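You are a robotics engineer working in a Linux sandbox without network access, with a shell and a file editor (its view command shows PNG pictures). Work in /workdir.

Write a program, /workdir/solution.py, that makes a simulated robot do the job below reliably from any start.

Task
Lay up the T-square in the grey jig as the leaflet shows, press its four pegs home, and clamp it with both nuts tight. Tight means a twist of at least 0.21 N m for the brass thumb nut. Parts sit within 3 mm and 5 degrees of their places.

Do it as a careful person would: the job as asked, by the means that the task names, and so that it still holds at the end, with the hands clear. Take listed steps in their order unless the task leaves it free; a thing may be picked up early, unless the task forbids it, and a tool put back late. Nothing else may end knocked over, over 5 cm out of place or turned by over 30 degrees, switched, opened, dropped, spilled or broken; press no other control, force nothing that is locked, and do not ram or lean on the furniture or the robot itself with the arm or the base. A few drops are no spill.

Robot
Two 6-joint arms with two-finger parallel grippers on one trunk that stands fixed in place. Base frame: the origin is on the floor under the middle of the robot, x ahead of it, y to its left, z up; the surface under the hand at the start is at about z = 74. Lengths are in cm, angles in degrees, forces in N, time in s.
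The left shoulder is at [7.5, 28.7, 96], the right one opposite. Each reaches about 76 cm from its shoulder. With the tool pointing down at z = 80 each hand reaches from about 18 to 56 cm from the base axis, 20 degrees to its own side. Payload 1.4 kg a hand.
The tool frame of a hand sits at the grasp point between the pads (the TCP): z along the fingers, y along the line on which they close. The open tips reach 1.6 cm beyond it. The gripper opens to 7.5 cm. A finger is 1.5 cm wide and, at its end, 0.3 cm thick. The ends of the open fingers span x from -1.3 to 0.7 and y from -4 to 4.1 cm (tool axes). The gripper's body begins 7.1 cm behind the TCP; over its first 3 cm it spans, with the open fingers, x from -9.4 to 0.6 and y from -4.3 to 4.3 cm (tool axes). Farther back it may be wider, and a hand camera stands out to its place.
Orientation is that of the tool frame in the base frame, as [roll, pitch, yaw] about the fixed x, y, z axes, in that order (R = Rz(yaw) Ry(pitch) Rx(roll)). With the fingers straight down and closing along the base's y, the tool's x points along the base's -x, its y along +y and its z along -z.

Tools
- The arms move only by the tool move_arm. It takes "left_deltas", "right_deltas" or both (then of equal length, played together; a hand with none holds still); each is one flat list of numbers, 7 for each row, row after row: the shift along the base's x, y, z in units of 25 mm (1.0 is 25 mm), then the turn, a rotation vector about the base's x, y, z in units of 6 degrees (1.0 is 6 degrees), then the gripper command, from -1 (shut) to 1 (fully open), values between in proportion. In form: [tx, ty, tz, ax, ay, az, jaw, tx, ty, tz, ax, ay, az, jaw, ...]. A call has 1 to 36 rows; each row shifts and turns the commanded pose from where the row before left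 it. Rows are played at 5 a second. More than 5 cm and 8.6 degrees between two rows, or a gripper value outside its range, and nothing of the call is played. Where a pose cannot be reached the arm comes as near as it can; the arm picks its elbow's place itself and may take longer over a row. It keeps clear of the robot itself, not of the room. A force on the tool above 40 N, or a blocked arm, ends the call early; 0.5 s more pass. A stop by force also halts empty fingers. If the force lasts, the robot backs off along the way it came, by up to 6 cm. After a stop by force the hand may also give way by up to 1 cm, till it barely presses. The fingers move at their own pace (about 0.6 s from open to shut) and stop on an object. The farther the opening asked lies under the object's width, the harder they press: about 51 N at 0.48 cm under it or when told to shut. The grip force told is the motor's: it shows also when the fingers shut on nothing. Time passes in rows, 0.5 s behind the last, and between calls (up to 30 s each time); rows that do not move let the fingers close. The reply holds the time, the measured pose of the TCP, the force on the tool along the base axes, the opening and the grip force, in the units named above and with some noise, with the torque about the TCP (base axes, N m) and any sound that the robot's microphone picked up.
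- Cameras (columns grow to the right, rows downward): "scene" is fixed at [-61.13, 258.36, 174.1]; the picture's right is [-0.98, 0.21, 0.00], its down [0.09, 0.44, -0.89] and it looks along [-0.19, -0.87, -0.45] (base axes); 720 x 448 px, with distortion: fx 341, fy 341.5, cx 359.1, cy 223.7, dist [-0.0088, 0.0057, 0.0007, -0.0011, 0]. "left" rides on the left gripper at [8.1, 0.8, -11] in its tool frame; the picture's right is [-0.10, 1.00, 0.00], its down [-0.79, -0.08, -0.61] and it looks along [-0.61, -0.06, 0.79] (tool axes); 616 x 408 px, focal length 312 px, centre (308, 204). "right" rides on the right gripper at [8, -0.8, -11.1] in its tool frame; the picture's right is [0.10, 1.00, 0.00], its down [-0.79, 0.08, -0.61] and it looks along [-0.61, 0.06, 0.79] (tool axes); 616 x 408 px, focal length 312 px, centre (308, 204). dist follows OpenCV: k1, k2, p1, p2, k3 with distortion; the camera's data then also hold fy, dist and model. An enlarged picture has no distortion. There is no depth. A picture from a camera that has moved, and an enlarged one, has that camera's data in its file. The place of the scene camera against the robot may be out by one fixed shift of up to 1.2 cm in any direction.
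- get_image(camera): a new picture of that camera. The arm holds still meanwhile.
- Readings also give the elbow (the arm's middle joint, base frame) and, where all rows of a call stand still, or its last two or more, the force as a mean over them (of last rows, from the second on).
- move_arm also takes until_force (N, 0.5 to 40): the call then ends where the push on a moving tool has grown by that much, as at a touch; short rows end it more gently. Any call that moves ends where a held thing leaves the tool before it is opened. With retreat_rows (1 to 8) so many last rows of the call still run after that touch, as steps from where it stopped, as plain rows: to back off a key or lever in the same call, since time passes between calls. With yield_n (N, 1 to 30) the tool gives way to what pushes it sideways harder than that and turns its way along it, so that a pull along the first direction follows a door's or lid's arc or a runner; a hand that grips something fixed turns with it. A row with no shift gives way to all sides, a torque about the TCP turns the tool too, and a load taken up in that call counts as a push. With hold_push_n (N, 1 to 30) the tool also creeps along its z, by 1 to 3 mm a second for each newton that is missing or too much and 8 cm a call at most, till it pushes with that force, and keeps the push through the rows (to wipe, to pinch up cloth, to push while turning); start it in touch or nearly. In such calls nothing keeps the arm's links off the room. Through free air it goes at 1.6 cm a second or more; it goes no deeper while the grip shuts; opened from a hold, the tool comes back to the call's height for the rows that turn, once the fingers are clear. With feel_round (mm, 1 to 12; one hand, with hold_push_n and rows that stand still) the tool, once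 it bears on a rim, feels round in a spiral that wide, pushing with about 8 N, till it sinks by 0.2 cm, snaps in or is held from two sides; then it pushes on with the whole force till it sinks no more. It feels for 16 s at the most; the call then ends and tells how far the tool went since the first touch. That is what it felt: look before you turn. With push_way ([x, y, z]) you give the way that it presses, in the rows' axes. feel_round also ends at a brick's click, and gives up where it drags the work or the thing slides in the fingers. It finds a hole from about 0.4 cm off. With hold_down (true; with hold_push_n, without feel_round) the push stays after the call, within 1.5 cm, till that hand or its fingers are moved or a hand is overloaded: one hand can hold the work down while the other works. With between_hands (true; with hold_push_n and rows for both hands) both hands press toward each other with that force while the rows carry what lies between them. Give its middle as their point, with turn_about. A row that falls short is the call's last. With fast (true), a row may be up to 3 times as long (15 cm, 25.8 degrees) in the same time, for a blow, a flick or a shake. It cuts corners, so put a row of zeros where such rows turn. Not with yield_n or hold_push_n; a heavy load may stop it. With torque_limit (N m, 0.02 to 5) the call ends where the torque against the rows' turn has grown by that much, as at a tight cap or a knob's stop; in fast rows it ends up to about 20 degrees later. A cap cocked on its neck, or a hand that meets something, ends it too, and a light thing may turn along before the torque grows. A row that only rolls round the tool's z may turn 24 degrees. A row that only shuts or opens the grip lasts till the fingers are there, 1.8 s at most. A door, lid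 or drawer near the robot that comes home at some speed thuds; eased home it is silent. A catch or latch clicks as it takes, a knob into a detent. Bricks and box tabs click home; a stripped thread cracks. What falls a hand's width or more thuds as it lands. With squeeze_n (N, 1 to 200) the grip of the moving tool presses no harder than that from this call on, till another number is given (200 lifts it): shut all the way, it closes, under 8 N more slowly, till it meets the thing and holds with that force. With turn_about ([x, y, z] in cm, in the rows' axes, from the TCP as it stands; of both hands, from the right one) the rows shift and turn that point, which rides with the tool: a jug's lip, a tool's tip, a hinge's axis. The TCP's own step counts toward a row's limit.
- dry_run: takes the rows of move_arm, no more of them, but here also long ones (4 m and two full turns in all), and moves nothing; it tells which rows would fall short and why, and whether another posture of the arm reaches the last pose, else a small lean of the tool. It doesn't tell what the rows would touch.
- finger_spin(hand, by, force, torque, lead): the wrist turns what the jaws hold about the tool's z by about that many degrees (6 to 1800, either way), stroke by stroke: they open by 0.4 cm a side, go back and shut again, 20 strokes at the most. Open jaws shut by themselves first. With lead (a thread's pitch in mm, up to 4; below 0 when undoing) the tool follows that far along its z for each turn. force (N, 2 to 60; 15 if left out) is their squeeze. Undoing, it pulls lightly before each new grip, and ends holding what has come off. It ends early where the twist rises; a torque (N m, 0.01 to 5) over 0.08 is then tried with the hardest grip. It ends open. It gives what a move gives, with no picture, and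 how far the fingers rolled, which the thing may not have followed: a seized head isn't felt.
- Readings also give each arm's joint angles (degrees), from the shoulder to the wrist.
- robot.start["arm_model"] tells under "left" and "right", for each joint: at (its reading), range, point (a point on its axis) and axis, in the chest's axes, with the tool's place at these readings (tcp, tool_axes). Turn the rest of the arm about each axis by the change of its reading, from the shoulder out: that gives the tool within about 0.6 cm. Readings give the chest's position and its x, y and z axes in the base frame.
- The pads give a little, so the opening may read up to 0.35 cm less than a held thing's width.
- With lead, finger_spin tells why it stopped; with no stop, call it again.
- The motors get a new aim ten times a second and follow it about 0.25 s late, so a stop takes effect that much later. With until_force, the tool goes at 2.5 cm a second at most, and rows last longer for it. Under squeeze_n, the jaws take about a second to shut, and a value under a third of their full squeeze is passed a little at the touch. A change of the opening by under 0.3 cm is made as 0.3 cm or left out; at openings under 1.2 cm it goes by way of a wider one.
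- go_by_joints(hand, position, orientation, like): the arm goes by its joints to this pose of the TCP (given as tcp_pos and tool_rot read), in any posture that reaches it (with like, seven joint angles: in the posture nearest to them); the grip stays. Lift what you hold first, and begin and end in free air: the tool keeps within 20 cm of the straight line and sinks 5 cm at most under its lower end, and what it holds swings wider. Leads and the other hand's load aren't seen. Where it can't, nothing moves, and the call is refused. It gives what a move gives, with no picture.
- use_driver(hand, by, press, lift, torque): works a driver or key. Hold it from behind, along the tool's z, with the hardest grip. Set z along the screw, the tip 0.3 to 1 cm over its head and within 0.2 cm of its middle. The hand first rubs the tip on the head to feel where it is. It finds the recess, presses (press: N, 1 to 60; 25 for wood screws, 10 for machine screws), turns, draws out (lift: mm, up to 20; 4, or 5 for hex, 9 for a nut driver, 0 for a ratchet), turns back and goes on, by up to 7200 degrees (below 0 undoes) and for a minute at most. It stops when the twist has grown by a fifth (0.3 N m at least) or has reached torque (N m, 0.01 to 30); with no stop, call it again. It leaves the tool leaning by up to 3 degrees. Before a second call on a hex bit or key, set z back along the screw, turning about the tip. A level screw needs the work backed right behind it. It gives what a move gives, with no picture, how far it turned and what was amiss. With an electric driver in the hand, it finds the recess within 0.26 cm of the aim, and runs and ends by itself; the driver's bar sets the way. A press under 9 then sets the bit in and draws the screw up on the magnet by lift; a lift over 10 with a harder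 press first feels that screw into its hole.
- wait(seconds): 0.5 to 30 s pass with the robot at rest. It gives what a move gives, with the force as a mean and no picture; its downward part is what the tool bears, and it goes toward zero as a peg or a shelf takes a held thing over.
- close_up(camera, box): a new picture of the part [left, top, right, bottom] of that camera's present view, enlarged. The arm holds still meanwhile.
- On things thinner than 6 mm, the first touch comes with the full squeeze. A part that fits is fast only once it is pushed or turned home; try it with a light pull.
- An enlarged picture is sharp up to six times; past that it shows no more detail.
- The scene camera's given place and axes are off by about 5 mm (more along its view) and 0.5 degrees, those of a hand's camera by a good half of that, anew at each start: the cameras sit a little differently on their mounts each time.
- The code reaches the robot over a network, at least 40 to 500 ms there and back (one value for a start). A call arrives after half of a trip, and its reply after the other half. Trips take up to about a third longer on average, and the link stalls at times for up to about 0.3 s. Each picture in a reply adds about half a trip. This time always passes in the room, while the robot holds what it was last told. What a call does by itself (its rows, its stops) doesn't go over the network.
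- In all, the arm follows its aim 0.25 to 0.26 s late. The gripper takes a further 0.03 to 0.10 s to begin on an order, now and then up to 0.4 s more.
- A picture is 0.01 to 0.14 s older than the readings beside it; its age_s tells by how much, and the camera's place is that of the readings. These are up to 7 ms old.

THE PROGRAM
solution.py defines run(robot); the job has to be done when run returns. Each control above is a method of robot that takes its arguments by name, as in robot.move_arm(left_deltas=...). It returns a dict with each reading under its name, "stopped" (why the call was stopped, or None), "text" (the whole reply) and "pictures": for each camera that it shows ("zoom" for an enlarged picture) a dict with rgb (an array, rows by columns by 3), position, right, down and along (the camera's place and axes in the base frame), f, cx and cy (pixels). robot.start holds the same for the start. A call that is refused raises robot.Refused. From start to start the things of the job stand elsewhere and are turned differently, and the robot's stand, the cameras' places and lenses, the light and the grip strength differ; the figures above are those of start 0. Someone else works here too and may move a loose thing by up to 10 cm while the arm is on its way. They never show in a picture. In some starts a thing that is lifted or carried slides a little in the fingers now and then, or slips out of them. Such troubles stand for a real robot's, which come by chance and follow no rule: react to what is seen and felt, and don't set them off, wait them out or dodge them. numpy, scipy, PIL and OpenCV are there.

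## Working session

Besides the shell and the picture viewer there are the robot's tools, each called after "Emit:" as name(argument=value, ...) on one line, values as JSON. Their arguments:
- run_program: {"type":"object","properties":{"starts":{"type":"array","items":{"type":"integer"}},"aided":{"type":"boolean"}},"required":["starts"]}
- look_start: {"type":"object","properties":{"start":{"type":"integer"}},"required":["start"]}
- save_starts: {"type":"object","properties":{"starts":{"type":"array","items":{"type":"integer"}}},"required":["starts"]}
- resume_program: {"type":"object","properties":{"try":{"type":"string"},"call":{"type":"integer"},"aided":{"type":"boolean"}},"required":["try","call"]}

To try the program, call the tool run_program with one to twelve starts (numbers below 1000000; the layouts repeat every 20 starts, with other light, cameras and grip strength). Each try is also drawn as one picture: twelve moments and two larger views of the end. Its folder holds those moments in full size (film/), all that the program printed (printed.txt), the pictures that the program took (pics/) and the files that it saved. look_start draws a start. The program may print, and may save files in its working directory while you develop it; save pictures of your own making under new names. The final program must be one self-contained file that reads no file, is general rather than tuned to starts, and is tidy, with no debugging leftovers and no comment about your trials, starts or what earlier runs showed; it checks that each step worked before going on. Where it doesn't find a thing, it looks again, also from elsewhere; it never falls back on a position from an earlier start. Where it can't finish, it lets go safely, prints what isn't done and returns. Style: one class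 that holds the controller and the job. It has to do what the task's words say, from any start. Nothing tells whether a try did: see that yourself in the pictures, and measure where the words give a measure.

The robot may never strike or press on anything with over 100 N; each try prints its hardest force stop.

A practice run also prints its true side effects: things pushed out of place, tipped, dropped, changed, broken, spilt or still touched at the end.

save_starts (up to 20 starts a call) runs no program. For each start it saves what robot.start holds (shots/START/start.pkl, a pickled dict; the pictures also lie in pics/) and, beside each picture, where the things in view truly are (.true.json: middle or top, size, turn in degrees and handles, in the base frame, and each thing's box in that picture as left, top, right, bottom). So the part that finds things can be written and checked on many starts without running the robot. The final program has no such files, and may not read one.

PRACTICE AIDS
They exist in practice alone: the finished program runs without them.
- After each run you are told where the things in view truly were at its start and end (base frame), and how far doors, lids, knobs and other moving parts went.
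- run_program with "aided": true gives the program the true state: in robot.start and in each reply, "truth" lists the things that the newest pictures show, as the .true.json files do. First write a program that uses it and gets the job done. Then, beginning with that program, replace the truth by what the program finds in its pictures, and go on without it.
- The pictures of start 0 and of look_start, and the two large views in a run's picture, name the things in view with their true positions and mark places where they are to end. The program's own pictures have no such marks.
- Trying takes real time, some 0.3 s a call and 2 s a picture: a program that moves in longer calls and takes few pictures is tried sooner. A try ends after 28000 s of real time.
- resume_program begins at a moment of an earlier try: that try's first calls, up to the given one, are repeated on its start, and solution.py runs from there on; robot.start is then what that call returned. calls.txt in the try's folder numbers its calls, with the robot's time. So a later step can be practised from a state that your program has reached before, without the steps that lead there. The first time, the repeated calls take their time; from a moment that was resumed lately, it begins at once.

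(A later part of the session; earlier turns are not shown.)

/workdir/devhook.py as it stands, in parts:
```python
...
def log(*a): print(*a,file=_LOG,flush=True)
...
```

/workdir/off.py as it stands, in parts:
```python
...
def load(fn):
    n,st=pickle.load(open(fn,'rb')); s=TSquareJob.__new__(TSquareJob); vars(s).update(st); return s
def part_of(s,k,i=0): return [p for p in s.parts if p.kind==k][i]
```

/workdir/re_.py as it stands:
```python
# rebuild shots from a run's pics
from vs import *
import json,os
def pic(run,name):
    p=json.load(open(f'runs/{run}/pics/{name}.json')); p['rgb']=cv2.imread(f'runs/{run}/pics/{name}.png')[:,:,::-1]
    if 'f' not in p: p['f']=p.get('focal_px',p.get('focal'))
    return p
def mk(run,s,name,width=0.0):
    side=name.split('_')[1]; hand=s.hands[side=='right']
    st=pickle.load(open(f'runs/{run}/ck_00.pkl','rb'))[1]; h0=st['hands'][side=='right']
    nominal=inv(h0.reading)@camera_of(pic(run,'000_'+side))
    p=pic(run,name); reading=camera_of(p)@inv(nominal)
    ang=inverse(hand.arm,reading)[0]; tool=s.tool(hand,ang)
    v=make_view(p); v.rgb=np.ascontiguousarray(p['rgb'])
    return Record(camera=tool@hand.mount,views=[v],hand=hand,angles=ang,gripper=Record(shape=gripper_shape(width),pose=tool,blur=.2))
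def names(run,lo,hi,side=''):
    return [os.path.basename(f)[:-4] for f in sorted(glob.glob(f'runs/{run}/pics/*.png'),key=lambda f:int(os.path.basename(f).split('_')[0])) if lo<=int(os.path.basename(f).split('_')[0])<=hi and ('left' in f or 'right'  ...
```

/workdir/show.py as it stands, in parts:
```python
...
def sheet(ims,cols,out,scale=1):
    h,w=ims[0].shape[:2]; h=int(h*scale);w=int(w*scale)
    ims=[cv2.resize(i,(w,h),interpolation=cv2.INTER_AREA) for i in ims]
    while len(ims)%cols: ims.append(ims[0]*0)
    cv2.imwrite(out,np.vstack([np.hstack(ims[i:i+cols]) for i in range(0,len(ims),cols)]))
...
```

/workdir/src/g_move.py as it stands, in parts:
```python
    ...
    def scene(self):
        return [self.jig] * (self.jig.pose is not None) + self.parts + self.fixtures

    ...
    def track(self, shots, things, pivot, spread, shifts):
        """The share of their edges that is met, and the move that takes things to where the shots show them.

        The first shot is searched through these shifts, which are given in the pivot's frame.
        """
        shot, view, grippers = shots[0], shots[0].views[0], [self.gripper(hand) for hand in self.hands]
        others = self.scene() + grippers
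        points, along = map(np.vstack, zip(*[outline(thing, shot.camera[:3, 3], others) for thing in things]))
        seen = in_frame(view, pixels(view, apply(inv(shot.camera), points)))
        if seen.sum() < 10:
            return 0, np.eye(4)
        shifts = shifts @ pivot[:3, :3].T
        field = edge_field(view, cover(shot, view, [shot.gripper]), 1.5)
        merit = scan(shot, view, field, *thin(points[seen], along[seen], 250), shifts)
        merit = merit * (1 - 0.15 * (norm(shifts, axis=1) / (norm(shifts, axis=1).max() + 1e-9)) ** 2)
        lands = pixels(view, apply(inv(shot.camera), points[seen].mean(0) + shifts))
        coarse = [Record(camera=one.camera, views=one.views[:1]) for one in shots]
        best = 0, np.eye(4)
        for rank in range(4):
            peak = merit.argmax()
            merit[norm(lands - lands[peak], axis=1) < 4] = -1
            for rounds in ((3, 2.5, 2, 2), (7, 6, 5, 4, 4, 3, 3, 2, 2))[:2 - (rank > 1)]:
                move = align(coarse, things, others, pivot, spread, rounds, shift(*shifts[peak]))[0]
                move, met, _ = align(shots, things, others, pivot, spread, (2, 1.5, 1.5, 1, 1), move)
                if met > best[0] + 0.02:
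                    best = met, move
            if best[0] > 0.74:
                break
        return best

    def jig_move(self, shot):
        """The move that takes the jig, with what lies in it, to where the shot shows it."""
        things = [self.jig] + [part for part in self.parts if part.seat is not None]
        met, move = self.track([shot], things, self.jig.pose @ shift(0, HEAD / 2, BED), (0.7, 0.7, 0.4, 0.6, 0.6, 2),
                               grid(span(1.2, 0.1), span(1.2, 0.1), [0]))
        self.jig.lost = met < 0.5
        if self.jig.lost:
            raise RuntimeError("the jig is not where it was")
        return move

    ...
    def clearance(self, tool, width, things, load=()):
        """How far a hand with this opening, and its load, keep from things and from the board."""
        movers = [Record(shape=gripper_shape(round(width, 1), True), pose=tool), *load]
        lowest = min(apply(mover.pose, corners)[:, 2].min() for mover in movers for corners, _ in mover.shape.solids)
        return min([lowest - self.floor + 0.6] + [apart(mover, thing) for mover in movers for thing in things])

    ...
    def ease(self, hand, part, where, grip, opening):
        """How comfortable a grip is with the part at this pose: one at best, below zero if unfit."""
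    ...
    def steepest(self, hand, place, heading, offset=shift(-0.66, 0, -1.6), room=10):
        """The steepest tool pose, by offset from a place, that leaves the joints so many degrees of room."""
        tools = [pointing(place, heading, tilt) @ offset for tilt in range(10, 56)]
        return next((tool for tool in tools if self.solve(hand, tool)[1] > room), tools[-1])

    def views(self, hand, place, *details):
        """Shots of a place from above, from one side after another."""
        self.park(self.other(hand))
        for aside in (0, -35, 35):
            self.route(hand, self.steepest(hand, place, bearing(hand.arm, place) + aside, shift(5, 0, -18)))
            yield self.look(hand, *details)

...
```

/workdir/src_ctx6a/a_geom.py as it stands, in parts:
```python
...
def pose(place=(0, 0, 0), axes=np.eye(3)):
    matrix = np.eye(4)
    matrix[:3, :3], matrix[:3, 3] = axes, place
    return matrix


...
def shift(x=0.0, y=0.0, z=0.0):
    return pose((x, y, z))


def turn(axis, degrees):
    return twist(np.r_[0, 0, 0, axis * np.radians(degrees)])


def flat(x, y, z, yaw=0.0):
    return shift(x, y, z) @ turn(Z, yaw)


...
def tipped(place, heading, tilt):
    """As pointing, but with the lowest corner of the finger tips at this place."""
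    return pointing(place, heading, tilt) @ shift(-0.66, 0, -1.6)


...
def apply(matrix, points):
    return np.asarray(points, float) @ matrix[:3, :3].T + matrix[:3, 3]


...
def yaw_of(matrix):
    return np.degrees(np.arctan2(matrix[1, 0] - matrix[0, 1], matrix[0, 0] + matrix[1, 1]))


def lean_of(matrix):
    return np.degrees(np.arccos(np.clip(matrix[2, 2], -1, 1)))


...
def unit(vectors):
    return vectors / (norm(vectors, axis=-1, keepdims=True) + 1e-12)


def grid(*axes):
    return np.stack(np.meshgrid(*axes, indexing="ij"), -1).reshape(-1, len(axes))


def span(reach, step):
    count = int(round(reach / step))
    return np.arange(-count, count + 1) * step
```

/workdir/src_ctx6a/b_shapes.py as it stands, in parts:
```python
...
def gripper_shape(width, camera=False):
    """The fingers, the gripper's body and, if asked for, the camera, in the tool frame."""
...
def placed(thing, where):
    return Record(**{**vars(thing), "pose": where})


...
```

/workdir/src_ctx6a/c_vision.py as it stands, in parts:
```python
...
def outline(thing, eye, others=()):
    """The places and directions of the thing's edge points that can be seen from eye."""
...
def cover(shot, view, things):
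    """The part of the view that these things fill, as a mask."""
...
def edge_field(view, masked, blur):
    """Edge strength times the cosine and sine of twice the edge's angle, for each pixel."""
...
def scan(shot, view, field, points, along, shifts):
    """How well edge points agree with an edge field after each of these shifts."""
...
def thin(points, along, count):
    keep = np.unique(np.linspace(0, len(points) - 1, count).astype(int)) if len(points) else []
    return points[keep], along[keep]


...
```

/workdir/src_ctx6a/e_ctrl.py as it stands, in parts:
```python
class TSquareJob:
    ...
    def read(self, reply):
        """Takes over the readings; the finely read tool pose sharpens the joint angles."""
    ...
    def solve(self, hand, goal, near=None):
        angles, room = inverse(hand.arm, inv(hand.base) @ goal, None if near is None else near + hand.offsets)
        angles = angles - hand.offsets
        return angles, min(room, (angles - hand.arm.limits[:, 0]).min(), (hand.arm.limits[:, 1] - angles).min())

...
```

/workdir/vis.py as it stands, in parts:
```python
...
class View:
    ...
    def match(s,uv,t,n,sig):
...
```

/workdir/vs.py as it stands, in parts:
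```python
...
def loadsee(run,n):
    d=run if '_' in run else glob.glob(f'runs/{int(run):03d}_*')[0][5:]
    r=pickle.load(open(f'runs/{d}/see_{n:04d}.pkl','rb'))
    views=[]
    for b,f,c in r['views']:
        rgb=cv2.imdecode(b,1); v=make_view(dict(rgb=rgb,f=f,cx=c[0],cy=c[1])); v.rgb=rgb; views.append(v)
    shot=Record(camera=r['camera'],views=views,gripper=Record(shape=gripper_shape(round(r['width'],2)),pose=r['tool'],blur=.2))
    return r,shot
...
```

View /workdir/v/a.png

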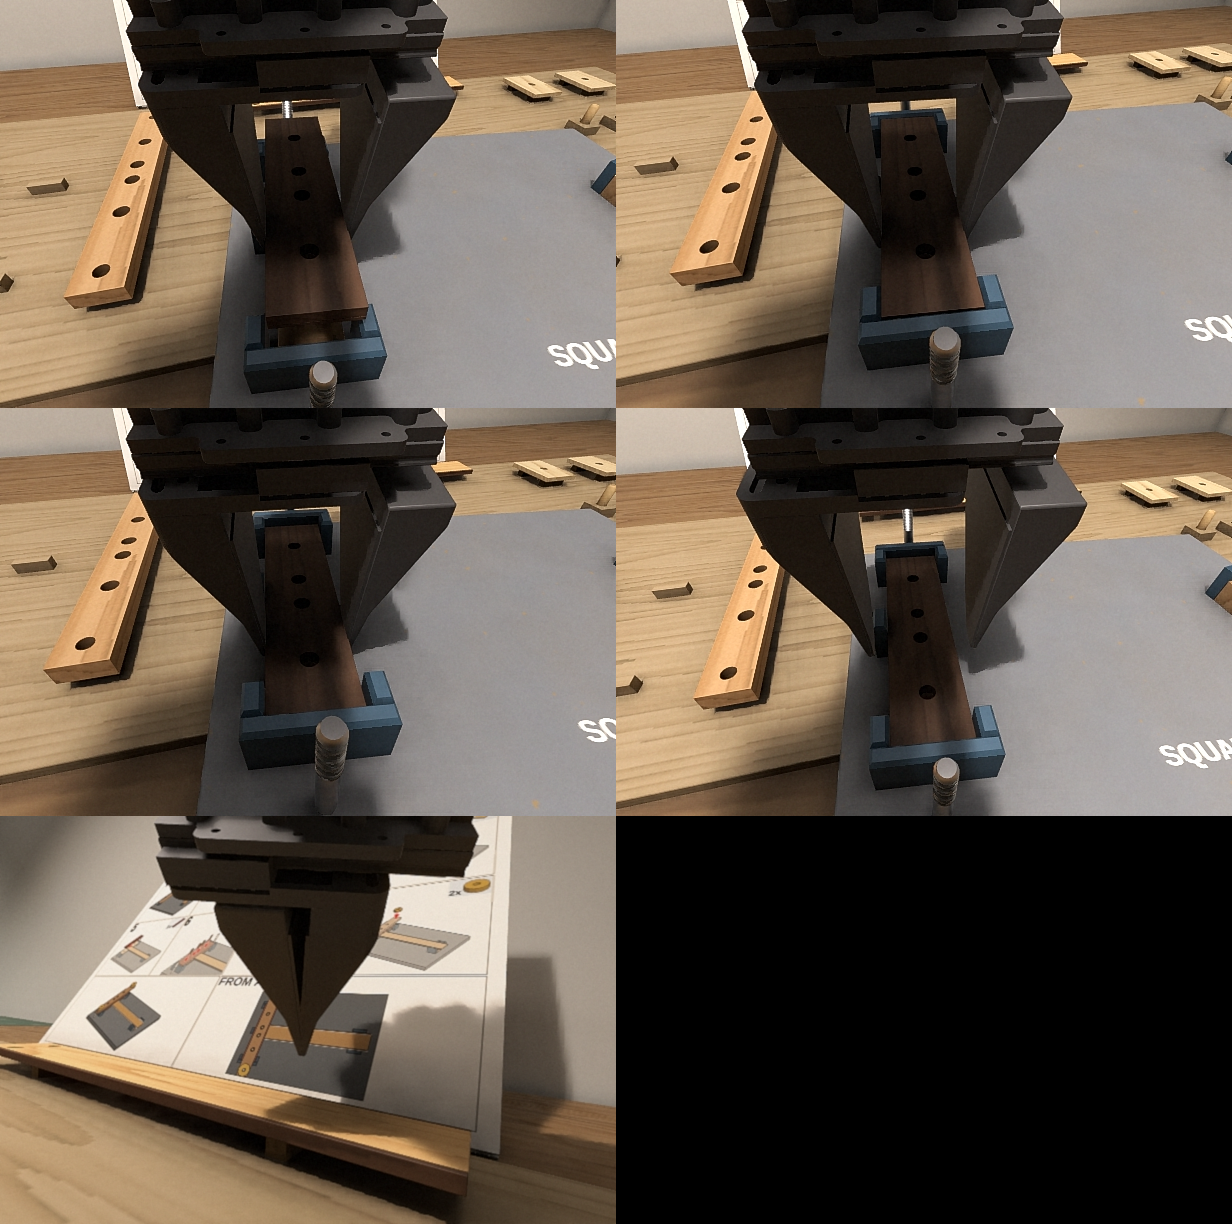

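```bash
cd /workdir; cat > t25.py <<'P'
from re_ import *
for run in ('048_start22','048_start21','048_start28'):
    s=load(f'runs/{run}/ck_03.pkl'); stem=part_of(s,'stem'); hand=s.hands[1]
    print(run,stem.pose[:3,3],yaw_of(stem.pose),'jig',s.jig.pose[:3,3],yaw_of(s.jig.pose),hand.offsets,hand.base[:3,3])
    if run!='048_start21': stem.pose=shift(1.4)@stem.pose
    near=np.sign(apply(inv(stem.pose),hand.arm.points[0])[1])
    others=[t for t in s.scene() if t is not stem]
    for x in (-6.5,-10.5,-12):
        for pull in (0,3,6,9):
            tip=apply(stem.pose,(x,near*(pull-3.6),-0.35))
            for head in (0,15):
                t=s.steepest(hand,tip,head,room=12); a,room=s.solve(hand,t)
                print(x,pull,head,tip,round(180-lean_of(t)),a,round(room),round(s.clearance(t,0,others),2),apply(t,[9,0,-11.3]))
    def swung(d): return flat(*stem.pose[:2,3],s.floor+.5,yaw_of(stem.pose))@shift(8.4)@turn(Z,-near*d)@shift(-8.4)
    print([(d,round(s.ease(hand,stem,swung(d),tipped((-13,0,.05),0,34),5.6),2)) for d in range(10,42,2)])
P
python t25.py | cut -c1-400 | head -60
```

```text
048_start22 [70.95 -9.6  75.8 ] 86.96680818949996 jig [46.65 -9.11 75.03] -8.91136376037651 [-2.25 -0.48  1.09  1.04  0.96 -7.28] [0.08 0.2  0.22]
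-6.5 0 0 [ 75.6  -16.28  75.45] 55 [15.5  84.41 29.33 10.35 99.86 14.97] 11 0.9 [ 60.25 -16.28  76.02]
-6.5 0 15 [ 75.6  -16.28  75.45] 55 [12.46 82.62 33.17  7.65 85.11  4.53] 15 0.9 [ 60.77 -20.25  76.02]
-6.5 3 0 [ 72.61 -16.12  75.45] 47 [15.84 80.73 31.49 19.94 98.93 16.64] 13 0.48 [ 57.48 -16.12  78.15]
-6.5 3 15 [ 72.61 -16.12  75.45] 46 [13.33 81.13 30.24 21.05 86.22  4.56] 12 0.75 [ 58.05 -20.02  78.41]
-6.5 6 0 [ 69.61 -15.96  75.45] 40 [16.22 77.69 33.78 27.72 97.96 18.07] 16 1.15 [ 54.93 -15.96  79.97]
-6.5 6 15 [ 69.61 -15.96  75.45] 39 [14.2  78.34 32.13 28.92 87.12  4.91] 14 1.15 [ 55.51 -19.74  80.23]
-6.5 9 0 [ 66.61 -15.81  75.45] 33 [16.58 76.38 33.36 36.44 96.78 19.37] 15 1.15 [ 52.59 -15.81  81.73]
-6.5 9 15 [ 66.61 -15.81  75.45] 32 [15.1  77.46 30.92 37.99 87.9   5.46] 13 1.15 [ 53.18 -19.4   81.97]
-10.5 0 0 [ 75.39 -20.28  75.45] 52 [11.58 83.09 30.01 13.62 96.38 13.06] 12 1.15 [ 60.09 -20.28  76.82]
-10.5 0 15 [ 75.39 -20.28  75.45] 52 [ 8.72 82.91 30.39 13.35 82.33  2.01] 12 1.15 [ 60.61 -24.24  76.82]
-10.5 3 0 [ 72.39 -20.12  75.45] 44 [11.86 80.46 30.38 23.92 95.7  14.23] 12 1.15 [ 57.43 -20.12  78.94]
-10.5 3 15 [ 72.39 -20.12  75.45] 44 [ 9.54 80.1  31.14 23.38 83.69  1.72] 13 1.15 [ 57.94 -23.99  78.94]
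-10.5 6 0 [ 69.4  -19.96  75.45] 37 [12.17 77.96 31.9  31.91 94.99 15.23] 14 1.15 [ 54.97 -19.96  80.73]
-10.5 6 15 [ 69.4  -19.96  75.45] 37 [10.36 77.52 32.83 31.21 84.9   1.77] 15 1.15 [ 55.47 -23.69  80.73]
-10.5 9 0 [ 66.4  -19.8   75.45] 30 [12.47 77.12 30.83 40.79 94.12 16.15] 13 1.15 [ 52.73 -19.8   82.45]
-10.5 9 15 [ 66.4  -19.8   75.45] 30 [11.21 76.63 31.87 39.99 86.02  2.05] 14 1.15 [ 53.2  -23.34  82.45]
-12 0 0 [ 75.31 -21.77  75.45] 52 [10.15 81.11 34.1  11.41 95.25 12.16] 16 1.15 [ 60.01 -21.77  76.82]
-12 0 15 [ 75.31 -21.77  75.45] 52 [ 7.28 81.48 33.32 11.99 81.19  1.1 ] 15 1.15 [ 60.53 -25.73  76.82]
-12 3 0 [ 72.31 -21.61  75.45] 44 [10.41 78.42 34.56 21.66 94.69 13.17] 17 1.15 [ 57.35 -21.61  78.94]
-12 3 15 [ 72.31 -21.61  75.45] 44 [ 8.08 78.57 34.24 21.91 82.68  0.65] 16 1.15 [ 57.86 -25.49  78.94]
-12 6 0 [ 69.32 -21.46  75.45] 36 [10.65 78.35 30.67 33.62 93.96 14.09] 13 1.15 [ 54.99 -21.46  80.98]
-12 6 15 [ 69.32 -21.46  75.45] 36 [ 8.92 78.33 30.72 33.59 84.15  0.53] 13 1.15 [ 55.48 -25.16  80.98]
-12 9 0 [ 66.32 -21.3   75.45] 30 [10.98 75.03 35.07 38.54 93.39 14.85] 17 1.15 [ 52.65 -21.3   82.45]
-12 9 15 [ 66.32 -21.3   75.45] 30 [ 9.72 74.91 35.33 38.33 85.28  0.75] 17 1.15 [ 53.12 -24.84  82.45]
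[(10, np.float64(-1.45)), (12, np.float64(-1.25)), (14, np.float64(-1.04)), (16, np.float64(-0.83)), (18, np.float64(-0.6)), (20, np.float64(-0.35)), (22, np.float64(0.3)), (24, np.float64(0.62)), (26, np.float64(0.84)), (28, 1), (30, 1), (32, np.float64(0.43)), (34, np.float64(-0.28)), (36, np.float64(-1.21)), (38, np.float64(-1.62)), (40, np.float64(-1.68))]
048_start21 [70.65 -6.9  75.8 ] 89.01308602925289 jig [46.35 -6.81 75.02] -6.313844562321641 [-0.11 -0.44  0.34  0.69  1.28  1.17] [0.   0.04 0.01]
-6.5 0 0 [ 74.14 -13.46  75.45] 54 [ 16.45  82.13  33.42  10.97 101.86   8.61] 15 0.47 [ 58.8  -13.46  76.29]
-6.5 0 15 [ 74.14 -13.46  75.45] 52 [13.48 82.83 30.84 13.73 87.42 -2.17] 13 0.94 [ 59.36 -17.42  76.82]
-6.5 3 0 [ 71.14 -13.41  75.45] 46 [ 16.72  78.99  34.58  21.04 100.58  10.54] 17 0.61 [ 56.07 -13.41  78.41]
-6.5 3 15 [ 71.14 -13.41  75.45] 44 [14.27 80.6  30.4  24.4  88.13 -1.77] 12 1.08 [ 56.69 -17.28  78.94]
-6.5 6 0 [ 68.14 -13.36  75.45] 38 [16.96 78.53 31.28 32.79 98.99 12.25] 13 1.15 [ 53.62 -13.36  80.48]
-6.5 6 15 [ 68.14 -13.36  75.45] 37 [15.08 78.51 31.07 32.81 88.7  -1.19] 13 1.15 [ 54.21 -17.09  80.73]
-6.5 9 0 [ 65.14 -13.31  75.45] 31 [17.24 77.62 30.28 41.62 97.44 13.63] 12 1.15 [ 51.35 -13.31  82.21]
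-6.5 9 15 [ 65.14 -13.31  75.45] 31 [15.92 75.49 34.76 38.15 89.13 -0.47] 17 1.15 [ 51.82 -16.88  82.21]
-10.5 0 0 [ 74.07 -17.46  75.45] 50 [12.42 82.5  30.04 17.51 98.11  6.82] 12 1.15 [ 58.83 -17.46  77.35]
-10.5 0 15 [ 74.07 -17.46  75.45] 50 [ 9.69 81.09 33.03 15.39 84.57 -4.65] 15 1.15 [ 59.35 -21.41  77.35]
-10.5 3 0 [ 71.07 -17.41  75.45] 43 [12.69 78.27 34.44 24.37 97.25  8.1 ] 16 1.15 [ 56.17 -17.41  79.2 ]
-10.5 3 15 [ 71.07 -17.41  75.45] 42 [10.45 79.2  32.12 26.16 85.6  -4.63] 14 1.15 [ 56.74 -21.25  79.46]
-10.5 6 0 [ 68.07 -17.36  75.45] 36 [12.94 76.11 35.37 32.6  96.21  9.27] 17 1.15 [ 53.74 -17.36  80.98]
-10.5 6 15 [ 68.07 -17.36  75.45] 35 [11.22 77.32 32.6  34.54 86.48 -4.36] 15 1.15 [ 54.32 -21.04  81.23]
-10.5 9 0 [ 65.07 -17.31  75.45] 29 [13.17 75.34 34.3  41.39 95.   10.3 ] 16 1.15 [ 51.52 -17.31  82.69]
-10.5 9 15 [ 65.07 -17.31  75.45] 28 [12.01 77.05 30.62 43.76 87.26 -3.91] 13 1.15 [ 52.11 -20.78  82.92]
-12 0 0 [ 74.04 -18.96  75.45] 50 [10.99 80.29 34.6  15.02 97.03  5.88] 17 1.15 [ 58.8  -18.96  77.35]
-12 0 15 [ 74.04 -18.96  75.45] 49 [ 8.28 81.47 31.61 17.53 83.56 -5.66] 14 1.15 [ 59.35 -22.9   77.62]
-12 3 0 [ 71.04 -18.91  75.45] 42 [11.18 78.29 33.89 25.74 96.09  7.1 ] 16 1.15 [ 56.21 -18.91  79.46]
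-12 3 15 [ 71.04 -18.91  75.45] 41 [ 9.02 79.89 30.17 28.49 84.72 -5.77] 12 1.15 [ 56.79 -22.73  79.71]
-12 6 0 [ 68.04 -18.86  75.45] 35 [11.4  76.3  34.6  34.03 95.16  8.12] 17 1.15 [ 53.81 -18.86  81.23]
-12 6 15 [ 68.04 -18.86  75.45] 34 [ 9.77 78.08 30.64 36.79 85.73 -5.6 ] 13 1.15 [ 54.4  -22.51  81.48]
-12 9 0 [ 65.04 -18.81  75.45] 28 [11.6  75.68 33.33 42.87 94.08  9.01] 15 1.15 [ 51.62 -18.81  82.92]
-12 9 15 [ 65.04 -18.81  75.45] 28 [10.51 75.02 34.71 41.74 86.56 -5.23] 17 1.15 [ 52.08 -22.28  82.92]
[(10, np.float64(-1.3)), (12, np.float64(-1.09)), (14, np.float64(-0.88)), (16, np.float64(-0.65)), (18, np.float64(-0.4)), (20, np.float64(0.22)), (22, np.float64(0.59)), (24, np.float64(0.83)), (26, 1), (28, np.float64(0.46)), (30, np.float64(-0.5)), (32, np.float64(-1.29)), (34, np.float64(-1.72)), (36, np.float64(-1.72)), (38, np.float64(-1.73)), (40, np.float64(-1.73))]
048_start28 [69.9  -7.95 75.8 ] 89.01308602925289 jig [45.61 -7.62 75.03] -7.488540001513387 [-1.11 -0.34  0.92  2.84  1.53  1.03] [0.06 0.17 0.16]
-6.5 0 0 [ 74.79 -14.51  75.45] 55 [ 16.24  82.13  33.76   6.65 100.8    7.78] 16 0.9 [ 59.44 -14.51  76.02]
-6.5 0 15 [ 74.79 -14.51  75.45] 53 [13.2  83.14 30.46 10.01 86.14 -2.78] 12 1.15 [ 59.99 -18.48  76.55]
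-6.5 3 0 [ 71.79 -14.46  75.45] 46 [16.43 80.5  31.11 20.01 99.41  9.74] 13 0.76 [ 56.72 -14.46  78.41]
-6.5 3 15 [ 71.79 -14.46  75.45] 45 [13.98 80.31 31.11 20.18 86.95 -2.54] 13 1.04 [ 57.28 -18.35  78.67]
-6.5 6 0 [ 68.79 -14.41  75.45] 39 [16.73 77.58 33.27 27.78 98.21 11.22] 15 1.15 [ 54.19 -14.41  80.23]
-6.5 6 15 [ 68.79 -14.41  75.45] 38 [14.78 77.82 32.48 28.28 87.64 -2.08] 14 1.15 [ 54.77 -18.16  80.48]
-6.5 9 0 [ 65.79 -14.36  75.45] 32 [17.01 76.33 32.81 36.42 96.8  12.54] 15 1.15 [ 51.88 -14.36  81.97]
```

```bash
cd /workdir; python - <<'P'
import json
for t in json.load(open('shots/0/pics/000_scene.true.json')).get('things',[]) if isinstance(json.load(open('shots/0/pics/000_scene.true.json')),dict) else json.load(open('shots/0/pics/000_scene.true.json')): print(str(t)[:200])
P
for d in runs/050_start*; do echo == $d; awk '/## STEP 3 /,/## STEP 4 /' $d/log.txt | cut -c1-170 | sed -n '2,/seek/p' | grep -v "^   see" ; done
```

```text
{'name': 'dark head cheek', 'centre': [54.5, 24.0, 76.3], 'size': [3.8, 15.2, 1.0], 'yaw': -90.0, 'tilt': 0, 'foot_top_z': [75.8, 76.7], 'box': [100, 209, 128, 215]}
{'name': 'long stem', 'centre': [70.9, -6.5, 76.0], 'size': [28.0, 3.8, 0.5], 'yaw': -90.0, 'tilt': 0, 'foot_top_z': [75.8, 76.3], 'box': [94, 190, 117, 205]}
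{'name': 'red head cheek', 'centre': [54.5, 32.0, 76.1], 'size': [3.8, 15.2, 0.6], 'yaw': -90.0, 'tilt': 0, 'foot_top_z': [75.8, 76.4], 'box': [94, 215, 124, 221]}
{'name': 'clamping bar', 'centre': [57.5, 16.2, 76.4], 'size': [3.0, 22.4, 1.2], 'yaw': -90.0, 'tilt': 0, 'foot_top_z': [75.8, 77.0], 'box': [94, 204, 132, 211]}
{'name': 'filler block', 'centre': [67.5, -29.0, 76.0], 'size': [3.8, 5.7, 0.5], 'yaw': -90.0, 'tilt': 0, 'foot_top_z': [75.8, 76.3]}
{'name': 'filler block', 'centre': [67.5, -37.0, 76.0], 'size': [3.8, 5.7, 0.5], 'yaw': -90.0, 'tilt': 0, 'foot_top_z': [75.8, 76.3]}
{'name': 'brass thumb nut', 'centre': [49.5, -29.0, 75.6], 'size': [3.0, 3.0, 1.5], 'yaw': -90.0, 'tilt': 0, 'foot_top_z': [74.9, 76.4]}
{'name': 'brass thumb nut', 'centre': [49.5, -37.0, 75.6], 'size': [3.0, 3.0, 1.5], 'yaw': -90.0, 'tilt': 0, 'foot_top_z': [74.9, 76.4]}
{'name': 'birch peg', 'centre': [58.0, -27.5, 76.3], 'size': [0.8, 0.8, 2.9], 'yaw': -90.0, 'tilt': 0, 'foot_top_z': [74.9, 77.8]}
{'name': 'birch peg', 'centre': [58.0, -32.0, 76.3], 'size': [0.8, 0.8, 2.9], 'yaw': -90.0, 'tilt': 0, 'foot_top_z': [74.9, 77.8]}
{'name': 'birch peg', 'centre': [58.0, -36.5, 76.3], 'size': [0.8, 0.8, 2.9], 'yaw': -90.0, 'tilt': 0, 'foot_top_z': [74.9, 77.8]}
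{'name': 'birch peg', 'centre': [58.0, -41.0, 76.3], 'size': [0.8, 0.8, 2.9], 'yaw': -90.0, 'tilt': 0, 'foot_top_z': [74.9, 77.8]}
{'name': 'squaring jig', 'centre': [54.3, -6.5, 78.4], 'size': [32.0, 22.8, 7.1], 'yaw': -90.0, 'tilt': 0, 'foot_top_z': [74.9, 82.0], 'box': [105, 185, 154, 207]}
== runs/050_start20
   search stem [(0.64, [72.1, -5.2, 74.9], 89)]
   search stem [(0.67, [70.9, -6.5, 75.8], 89)]
   search stem [(0.63, [72.4, -6.1, 74.9], 88)]
   search stem [(0.86, [71.0, -6.5, 75.8], 89)]
  seek stem [70.35 -6.75 75.8 ] 89.0 -> [70.81 -6.54 76.04] 88.7 0.4
== runs/050_start22
   search stem [(0.71, [72.5, -8.3, 74.9], 87)]
   search stem [(0.75, [71.3, -9.5, 75.8], 87)]
   search stem [(0.54, [73.7, -8.9, 74.9], 87)]
   search stem [(0.61, [71.8, -9.5, 75.8], 86)]
  seek stem [70.95 -9.75 75.8 ] 87.0 -> [71.59 -9.45 76.15] 86.5 0.6
== runs/050_start23
   search stem [(0.64, [72.5, -6.1, 74.9], 89)]
   search stem [(0.68, [71.5, -7.4, 75.8], 89)]
   search stem [(0.74, [73.0, -6.8, 74.9], 87)]
   search stem [(0.9, [71.6, -7.4, 75.8], 88)]
  seek stem [71.1 -7.5 75.8] 89.0 -> [71.47 -7.39 76.03] 88.5 0.3
== runs/050_start24
   search stem [(0.86, [72.2, -6.8, 74.9], 88)]
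   search stem [(0.89, [71.0, -8.0, 75.8], 88)]
   search stem [(0.68, [72.4, -7.9, 74.9], 87)]
   search stem [(0.93, [71.0, -8.2, 75.8], 88)]
  seek stem [70.5  -8.25 75.8 ] 88.0 -> [70.91 -8.23 75.95] 87.8 0.2
== runs/050_start25
   search stem [(0.84, [71.8, -6.7, 74.9], 89)]
   search stem [(0.87, [70.7, -8.0, 75.8], 89)]
   search stem [(0.58, [72.8, -7.3, 74.9], 89)]
   search stem [(0.76, [70.9, -7.9, 75.8], 88)]
  seek stem [70.05 -8.1  75.8 ] 89.0 -> [70.65 -7.83 76.17] 88.4 1.4
== runs/050_start26
   search stem [(0.81, [71.5, -6.2, 74.9], 89)]
   search stem [(0.79, [70.4, -7.4, 75.8], 89)]
   search stem [(0.54, [72.5, -6.8, 74.9], 88)]
   search stem [(0.65, [70.7, -7.4, 75.8], 87)]
  seek stem [69.3 -8.1 75.8] 89.0 -> [70.33 -7.55 76.28] 87.5 0.4
== runs/050_start27
   search stem [(0.65, [72.8, -7.6, 74.9], 87)]
   search stem [(0.7, [71.6, -8.9, 75.8], 87)]
   search stem [(0.64, [73.3, -8.3, 74.9], 86)]
   search stem [(0.86, [71.9, -8.9, 75.8], 87)]
  seek stem [71.4 -9.  75.8] 88.0 -> [71.61 -8.87 76.11] 87.1 1.2
== runs/050_start28
   search stem [(0.53, [72.4, -8.0, 74.9], -95)]
   search stem [(0.54, [71.3, -7.7, 75.8], -95)]
   search stem [(0.82, [72.8, -7.0, 74.9], 88)]
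   search stem [(0.81, [71.6, -7.4, 75.8], 88)]
  seek stem [69.9  -7.95 75.8 ] 89.0 -> [72.2  -7.12 75.36] 88.2 1.4
== runs/050_start29
   search stem [(0.68, [71.9, -7.3, 74.9], 89)]
   search stem [(0.72, [70.9, -8.5, 75.8], 89)]
   search stem [(0.63, [72.2, -8.0, 74.9], 87)]
   search stem [(0.85, [70.9, -8.5, 75.8], 88)]
  seek stem [70.2 -8.7 75.8] 88.0 -> [70.81 -8.47 76.04] 87.7 0.2
== runs/050_start30
   search stem [(0.64, [71.5, -5.0, 74.9], 89)]
   search stem [(0.64, [70.4, -6.5, 75.8], 89)]
   search stem [(0.62, [71.8, -5.9, 74.9], 88)]
   search stem [(0.83, [70.6, -6.5, 75.8], 89)]
  seek stem [69.6  -6.75 75.8 ] 89.0 -> [70.12 -6.55 76.17] 88.9 0.2
== runs/050_start31
   search stem [(0.63, [72.1, -4.7, 74.9], 89)]
   search stem [(0.62, [70.9, -5.8, 75.8], 89)]
   search stem [(0.64, [72.7, -5.8, 74.9], 86)]
   search stem [(0.69, [71.2, -6.4, 75.8], 88)]
  seek stem [70.05 -6.6  75.8 ] 89.0 -> [70.63 -6.42 76.27] 88.3 0.4
== runs/050_start32
   search stem [(0.89, [74.0, -5.2, 74.9], 89)]
   search stem [(0.86, [72.8, -6.2, 75.8], 89)]
  seek stem [72.  -6.9 75.8] 89.0 -> [73.67 -5.6  75.18] 89.4 0.1
```

```bash
cd /workdir; cat > t26.py <<'P'
from re_ import *
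import re
def seeks(run):
    L=open(f'runs/{run}/log.txt').read().split('## STEP 3 ')[1].split('## STEP 4')[0].split('\n'); out=[]; cur=[]
    for l in L:
        m=re.match(r'\s+see \[(\d+)\] r stem',l)
        if m and int(m[1]) not in cur: cur.append(int(m[1]))
        if l.startswith('  seek'): out.append((cur[-3:],l)); cur=[]
        elif l.startswith(('  pick','  line_up','!!')): cur=[]
    return out
if __name__=='__main__':
    ims=[]
    for st in (28,32,22):
        run=f'050_start{st}'; ns,l=seeks(run)[0]; print(ns,l)
        for n in ns:
            r,shot=loadsee(run,n); ims.append(cv2.rotate(shot.views[0].rgb[:,:,::-1],cv2.ROTATE_180))
    sheet(ims,2,'v/a.png',1)
P
python t26.py
```

```text
[91, 94]   seek stem [69.9  -7.95 75.8 ] 89.0 -> [72.2  -7.12 75.36] 88.2 1.4
[95]   seek stem [72.  -6.9 75.8] 89.0 -> [73.67 -5.6  75.18] 89.4 0.1
[121, 124]   seek stem [70.95 -9.75 75.8 ] 87.0 -> [71.59 -9.45 76.15] 86.5 0.6
```

View /workdir/v/a.png

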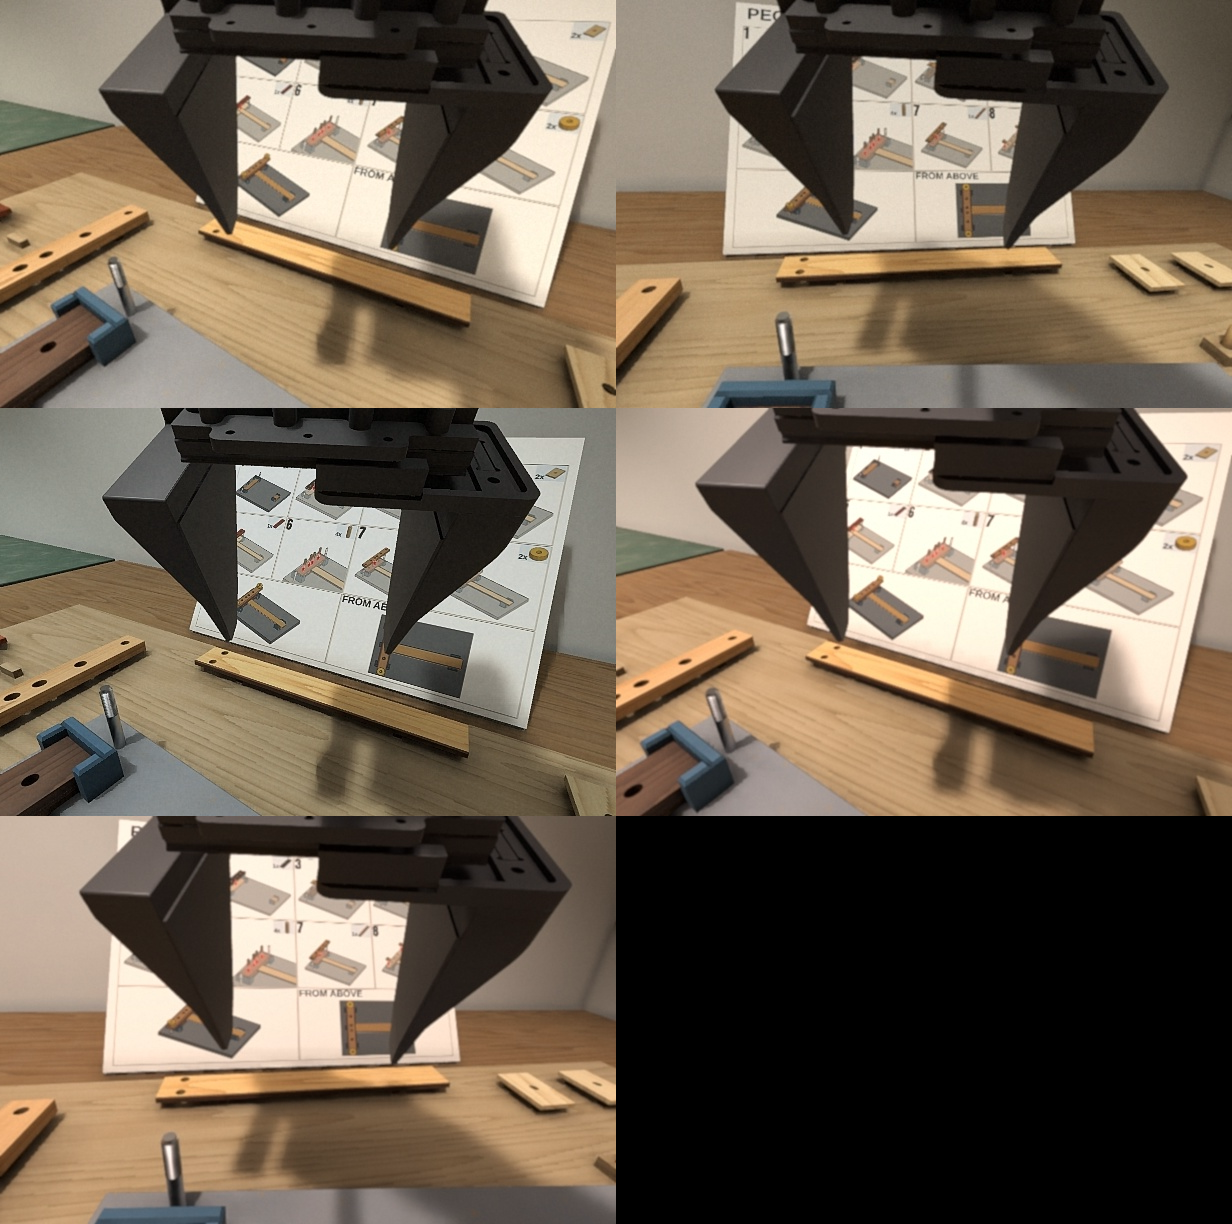

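```bash
cd /workdir; cat > t27.py <<'P'
from t26 import *
def setup(run,n):
    s=load(f'runs/{run}/ck_03.pkl'); r,shot=loadsee(run,n); f=max(r['fits'],key=lambda f:f['met'])
    for t,(k,p) in zip(s.scene(),f['scene']): t.pose=p
    stem=part_of(s,'stem'); G=[Record(shape=gripper_shape(round(w,2)),pose=p,blur=.2) for w,p in f['grippers']]
    s.gripper=lambda h:G[h is s.hands[1]]
    stem.pose=f['move']@stem.pose
    return s,shot,stem,f
def depth(s,shot,part,where):
    th=placed(part,where); eye=shot.camera[:3,3]; view=shot.views[0]
    points,along=outline(th,eye,[shot.gripper]); cross=np.abs(along@where[:3,0])<0.8
    field=edge_field(view,cover(shot,view,[shot.gripper]),1.0)
    g=grid(span(1.5,0.07),span(3.5,0.1)); shifts=g@np.array([where[:3,0],unit(where[:3,3]-eye)])
    m=scan(shot,view,field,points[cross],along[cross],shifts)+scan(shot,view,field,*thin(points[~cross],along[~cross],100),shifts)
    return m.max(),shift(*shifts[m.argmax()])@where
if __name__=='__main__':
  for st in (20,22,23,24,25,26,27,28,29,30,31,32):
    run=f'050_start{st}'; ns,l=seeks(run)[0]; print(l)
    for n in ns:
        s,shot,stem,f=setup(run,n); w0=stem.pose
        m,w=depth(s,shot,stem,w0); stem.pose=w
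        met,mv=s.track([shot],[stem],w,(1,1,1,.6,.6,3),np.zeros((1,3)))
        w2=mv@w
        print('    ',st,n,round(f['met'],2),w0[:3,3],round(yaw_of(w0),1),'|',round(m,2),w[:3,3],'|',round(met,2),w2[:3,3],round(yaw_of(w2),1),round(lean_of(w2),1))
P
python t27.py
```

```text
  seek stem [70.35 -6.75 75.8 ] 89.0 -> [70.81 -6.54 76.04] 88.7 0.4
     20 88 0.71 [70.8  -6.58 75.97] 89.7 | 1.08 [70.72 -6.61 76.03] | 0.71 [70.78 -6.59 75.97] 89.8 1.1
     20 91 0.76 [70.81 -6.54 76.04] 88.7 | 1.14 [70.72 -6.52 76.1 ] | 0.74 [70.75 -6.55 76.07] 88.8 0.5
  seek stem [70.95 -9.75 75.8 ] 87.0 -> [71.59 -9.45 76.15] 86.5 0.6
     22 121 0.61 [71.42 -9.69 75.84] 88.3 | 0.99 [71.34 -9.71 75.91] | 0.58 [71.38 -9.68 75.87] 88.3 0.8
     22 124 0.66 [71.59 -9.45 76.15] 86.5 | 1.11 [71.59 -9.45 76.15] | 0.66 [71.58 -9.45 76.15] 86.4 0.8
  seek stem [71.1 -7.5 75.8] 89.0 -> [71.47 -7.39 76.03] 88.5 0.3
     23 92 0.73 [71.58 -7.45 75.75] 90.3 | 1.08 [71.44 -7.43 75.88] | 0.71 [71.55 -7.44 75.77] 90.1 1.3
     23 95 0.78 [71.47 -7.39 76.03] 88.5 | 1.18 [71.38 -7.37 76.08] | 0.77 [71.44 -7.39 76.04] 88.4 0.4
  seek stem [70.5  -8.25 75.8 ] 88.0 -> [70.91 -8.23 75.95] 87.8 0.2
     24 88 0.74 [71.09 -8.19 75.89] 88.7 | 1.06 [71.01 -8.21 75.96] | 0.72 [71.09 -8.19 75.88] 88.7 1.1
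     24 91 0.77 [70.91 -8.23 75.95] 87.8 | 1.17 [70.82 -8.21 76.01] | 0.76 [70.88 -8.23 75.96] 87.8 0.3
  seek stem [70.05 -8.1  75.8 ] 89.0 -> [70.65 -7.83 76.17] 88.4 1.4
     25 105 0.71 [70.57 -8.01 75.95] 88.9 | 1.07 [70.49 -8.03 76.01] | 0.68 [70.56 -8.01 75.94] 89.0 0.7
     25 108 0.73 [70.65 -7.83 76.17] 88.4 | 1.14 [70.65 -7.83 76.17] | 0.72 [70.63 -7.84 76.18] 88.5 2.0
  seek stem [69.3 -8.1 75.8] 89.0 -> [70.33 -7.55 76.28] 87.5 0.4
     26 94 0.74 [70.26 -7.71 76.02] 88.9 | 1.04 [70.19 -7.73 76.08] | 0.71 [70.24 -7.71 76.01] 88.9 1.1
     26 97 0.75 [70.42 -7.45 76.22] 86.5 | 1.13 [70.25 -7.49 76.33] | 0.75 [70.35 -7.48 76.26] 86.8 0.8
  seek stem [71.4 -9.  75.8] 88.0 -> [71.61 -8.87 76.11] 87.1 1.2
     27 86 0.72 [71.6  -8.9  75.92] 87.5 | 1.08 [71.53 -8.92 75.99] | 0.7 [71.6  -8.91 75.91] 87.6 1.0
     27 89 0.76 [71.53 -8.93 76.16] 87.8 | 1.09 [71.44 -8.91 76.21] | 0.76 [71.53 -8.92 76.16] 87.8 1.7
  seek stem [69.9  -7.95 75.8 ] 89.0 -> [72.2  -7.12 75.36] 88.2 1.4
     28 91 0.73 [72.35 -7.92 74.54] -90.1 | 0.6 [70.83 -7.72 75.91] | 0.47 [70.87 -7.75 75.82] -90.3 17.2
     28 94 0.68 [70.88 -7.47 76.21] 87.8 | 1.11 [70.8  -7.45 76.27] | 0.69 [70.84 -7.46 76.23] 87.8 0.5
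  seek stem [70.2 -8.7 75.8] 88.0 -> [70.81 -8.47 76.04] 87.7 0.2
     29 94 0.66 [70.7  -8.59 75.93] 88.7 | 1.06 [70.63 -8.62 76.  ] | 0.63 [70.61 -8.57 75.99] 88.4 1.8
     29 97 0.71 [70.86 -8.43 76.01] 87.2 | 1.16 [70.78 -8.41 76.06] | 0.7 [70.85 -8.43 76.01] 87.2 0.5
  seek stem [69.6  -6.75 75.8 ] 89.0 -> [70.12 -6.55 76.17] 88.9 0.2
     30 88 0.7 [70.13 -6.6  76.08] 89.8 | 1.09 [70.06 -6.63 76.15] | 0.68 [70.13 -6.61 76.06] 90.0 1.0
     30 91 0.74 [70.12 -6.55 76.17] 88.9 | 1.16 [70.03 -6.53 76.22] | 0.73 [70.08 -6.55 76.19] 88.9 0.2
  seek stem [70.05 -6.6  75.8 ] 89.0 -> [70.63 -6.42 76.27] 88.3 0.4
     31 91 0.69 [70.5  -6.39 76.19] 89.6 | 1.04 [70.43 -6.42 76.25] | 0.65 [70.49 -6.39 76.2 ] 89.6 1.9
     31 94 0.76 [70.63 -6.42 76.27] 88.3 | 1.14 [70.54 -6.4  76.32] | 0.75 [70.6  -6.42 76.29] 88.2 0.5
  seek stem [72.  -6.9 75.8] 89.0 -> [73.67 -5.6  75.18] 89.4 0.1
     32 95 0.79 [72.56 -6.69 76.14] 89.4 | 1.06 [72.48 -6.72 76.2 ] | 0.75 [72.55 -6.71 76.12] 89.5 1.2
```

```bash
cd /workdir; grep -H "held thing left" runs/*/log.txt | grep stop\] | cut -c1-150; grep -H "\[snd\]" runs/05*/log.txt runs/048*/log.txt| cut -c1-170 | head -30; echo; grep -H MISHAP runs/050*/log.txt | cut -c6-140 | sed 's/log.txt:!! MISHAP//;s/RuntimeError//' | head -60
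```

```text
runs/037_start7/log.txt:   [stop] 861 stopped in row 6 (right hand): the held thing left the tool; the commanded pose is now the measured one
runs/040_start7/log.txt:   [stop] 926 stopped in row 3 (left hand): the held thing left the tool; the commanded pose is now the measured one
runs/048_start23/log.txt:   [stop] 137 stopped in row 7 (right hand): the held thing left the tool; the commanded pose is now the measured one
runs/048_start21/log.txt:   [snd] 367 ['heard: snap']
runs/048_start21/log.txt:   [snd] 435 ['heard: snap']
runs/048_start21/log.txt:   [snd] 505 ['heard: snap']
runs/048_start21/log.txt:   [snd] 548 ['heard: snap']

050_start20/ 136 ('no hand can take the stem to its place') ['lay_stem', 'lay', 'fetch']
050_start22/ 26 ('a dark cheek was not found') ['find_things']
050_start22/ 175 ('no hand can take the stem to its place') ['lay_stem', 'lay', 'fetch']
050_start22/ 303 ('the stem does not lie flat in its place') ['lay_stem', 'lay', 'insert']
050_start22/ 340 ('the stem does not lie flat in its place') ['lay_stem', 'lay', 'insert']
050_start22/ 385 ('the stem does not lie flat in its place') ['lay_stem', 'lay', 'insert']
050_start22/ 422 ('the stem does not lie flat in its place') ['lay_stem', 'lay', 'insert']
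050_start23/ 140 ('no hand can take the stem to its place') ['lay_stem', 'lay', 'fetch']
050_start24/ 136 ('no hand can take the stem to its place') ['lay_stem', 'lay', 'fetch']
050_start24/ 186 ('no hand can take the stem to its place') ['lay_stem', 'lay', 'fetch']
050_start24/ 233 ('a move ended early: stopped in row 7 (right hand): the arm was blocked (hand on somethi
050_start24/ 282 ('the stem is not where it was') ['lay_stem', 'lay', 'fetch', 'g', 'pick', 'see_loose']
050_start25/ 162 ('the stem is not between the fingers') ['lay_stem', 'lay', 'fetch', 'g', 'pick', 'grasp'
050_start26/ 286 ('the filler does not lie flat in its place') ['lay_filler', 'lay', 'insert']
050_start27/ 137 ('no hand can take the stem to its place') ['lay_stem', 'lay', 'fetch']
050_start28/ 148 ('the stem is not between the fingers') ['lay_stem', 'lay', 'fetch', 'g', 'pick', 'grasp'
050_start28/ 218 ('no hand can take the stem to its place') ['lay_stem', 'lay', 'fetch']
050_start28/ 268 ('a move ended early: stopped in row 5 (right hand): the arm was blocked (hand on somethi
050_start29/ 160 ('the stem is not between the fingers') ['lay_stem', 'lay', 'fetch', 'g', 'pick', 'grasp'
050_start29/ 208 ('a move ended early: stopped in row 5 (right hand): the force on the tool passed its lim
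050_start29/ 268 ('the stem is not between the fingers') ['lay_stem', 'lay', 'fetch', 'g', 'pick', 'grasp'
050_start29/ 382 ('the stem is not in its place') ['lay_stem', 'lay']
050_start29/ 393 ('the stem was not found') ['lay_stem', '_seek', 'seek']
050_start31/ 148 ('the stem is not between the fingers') ['lay_stem', 'lay', 'fetch', 'g', 'pick', 'grasp'
```

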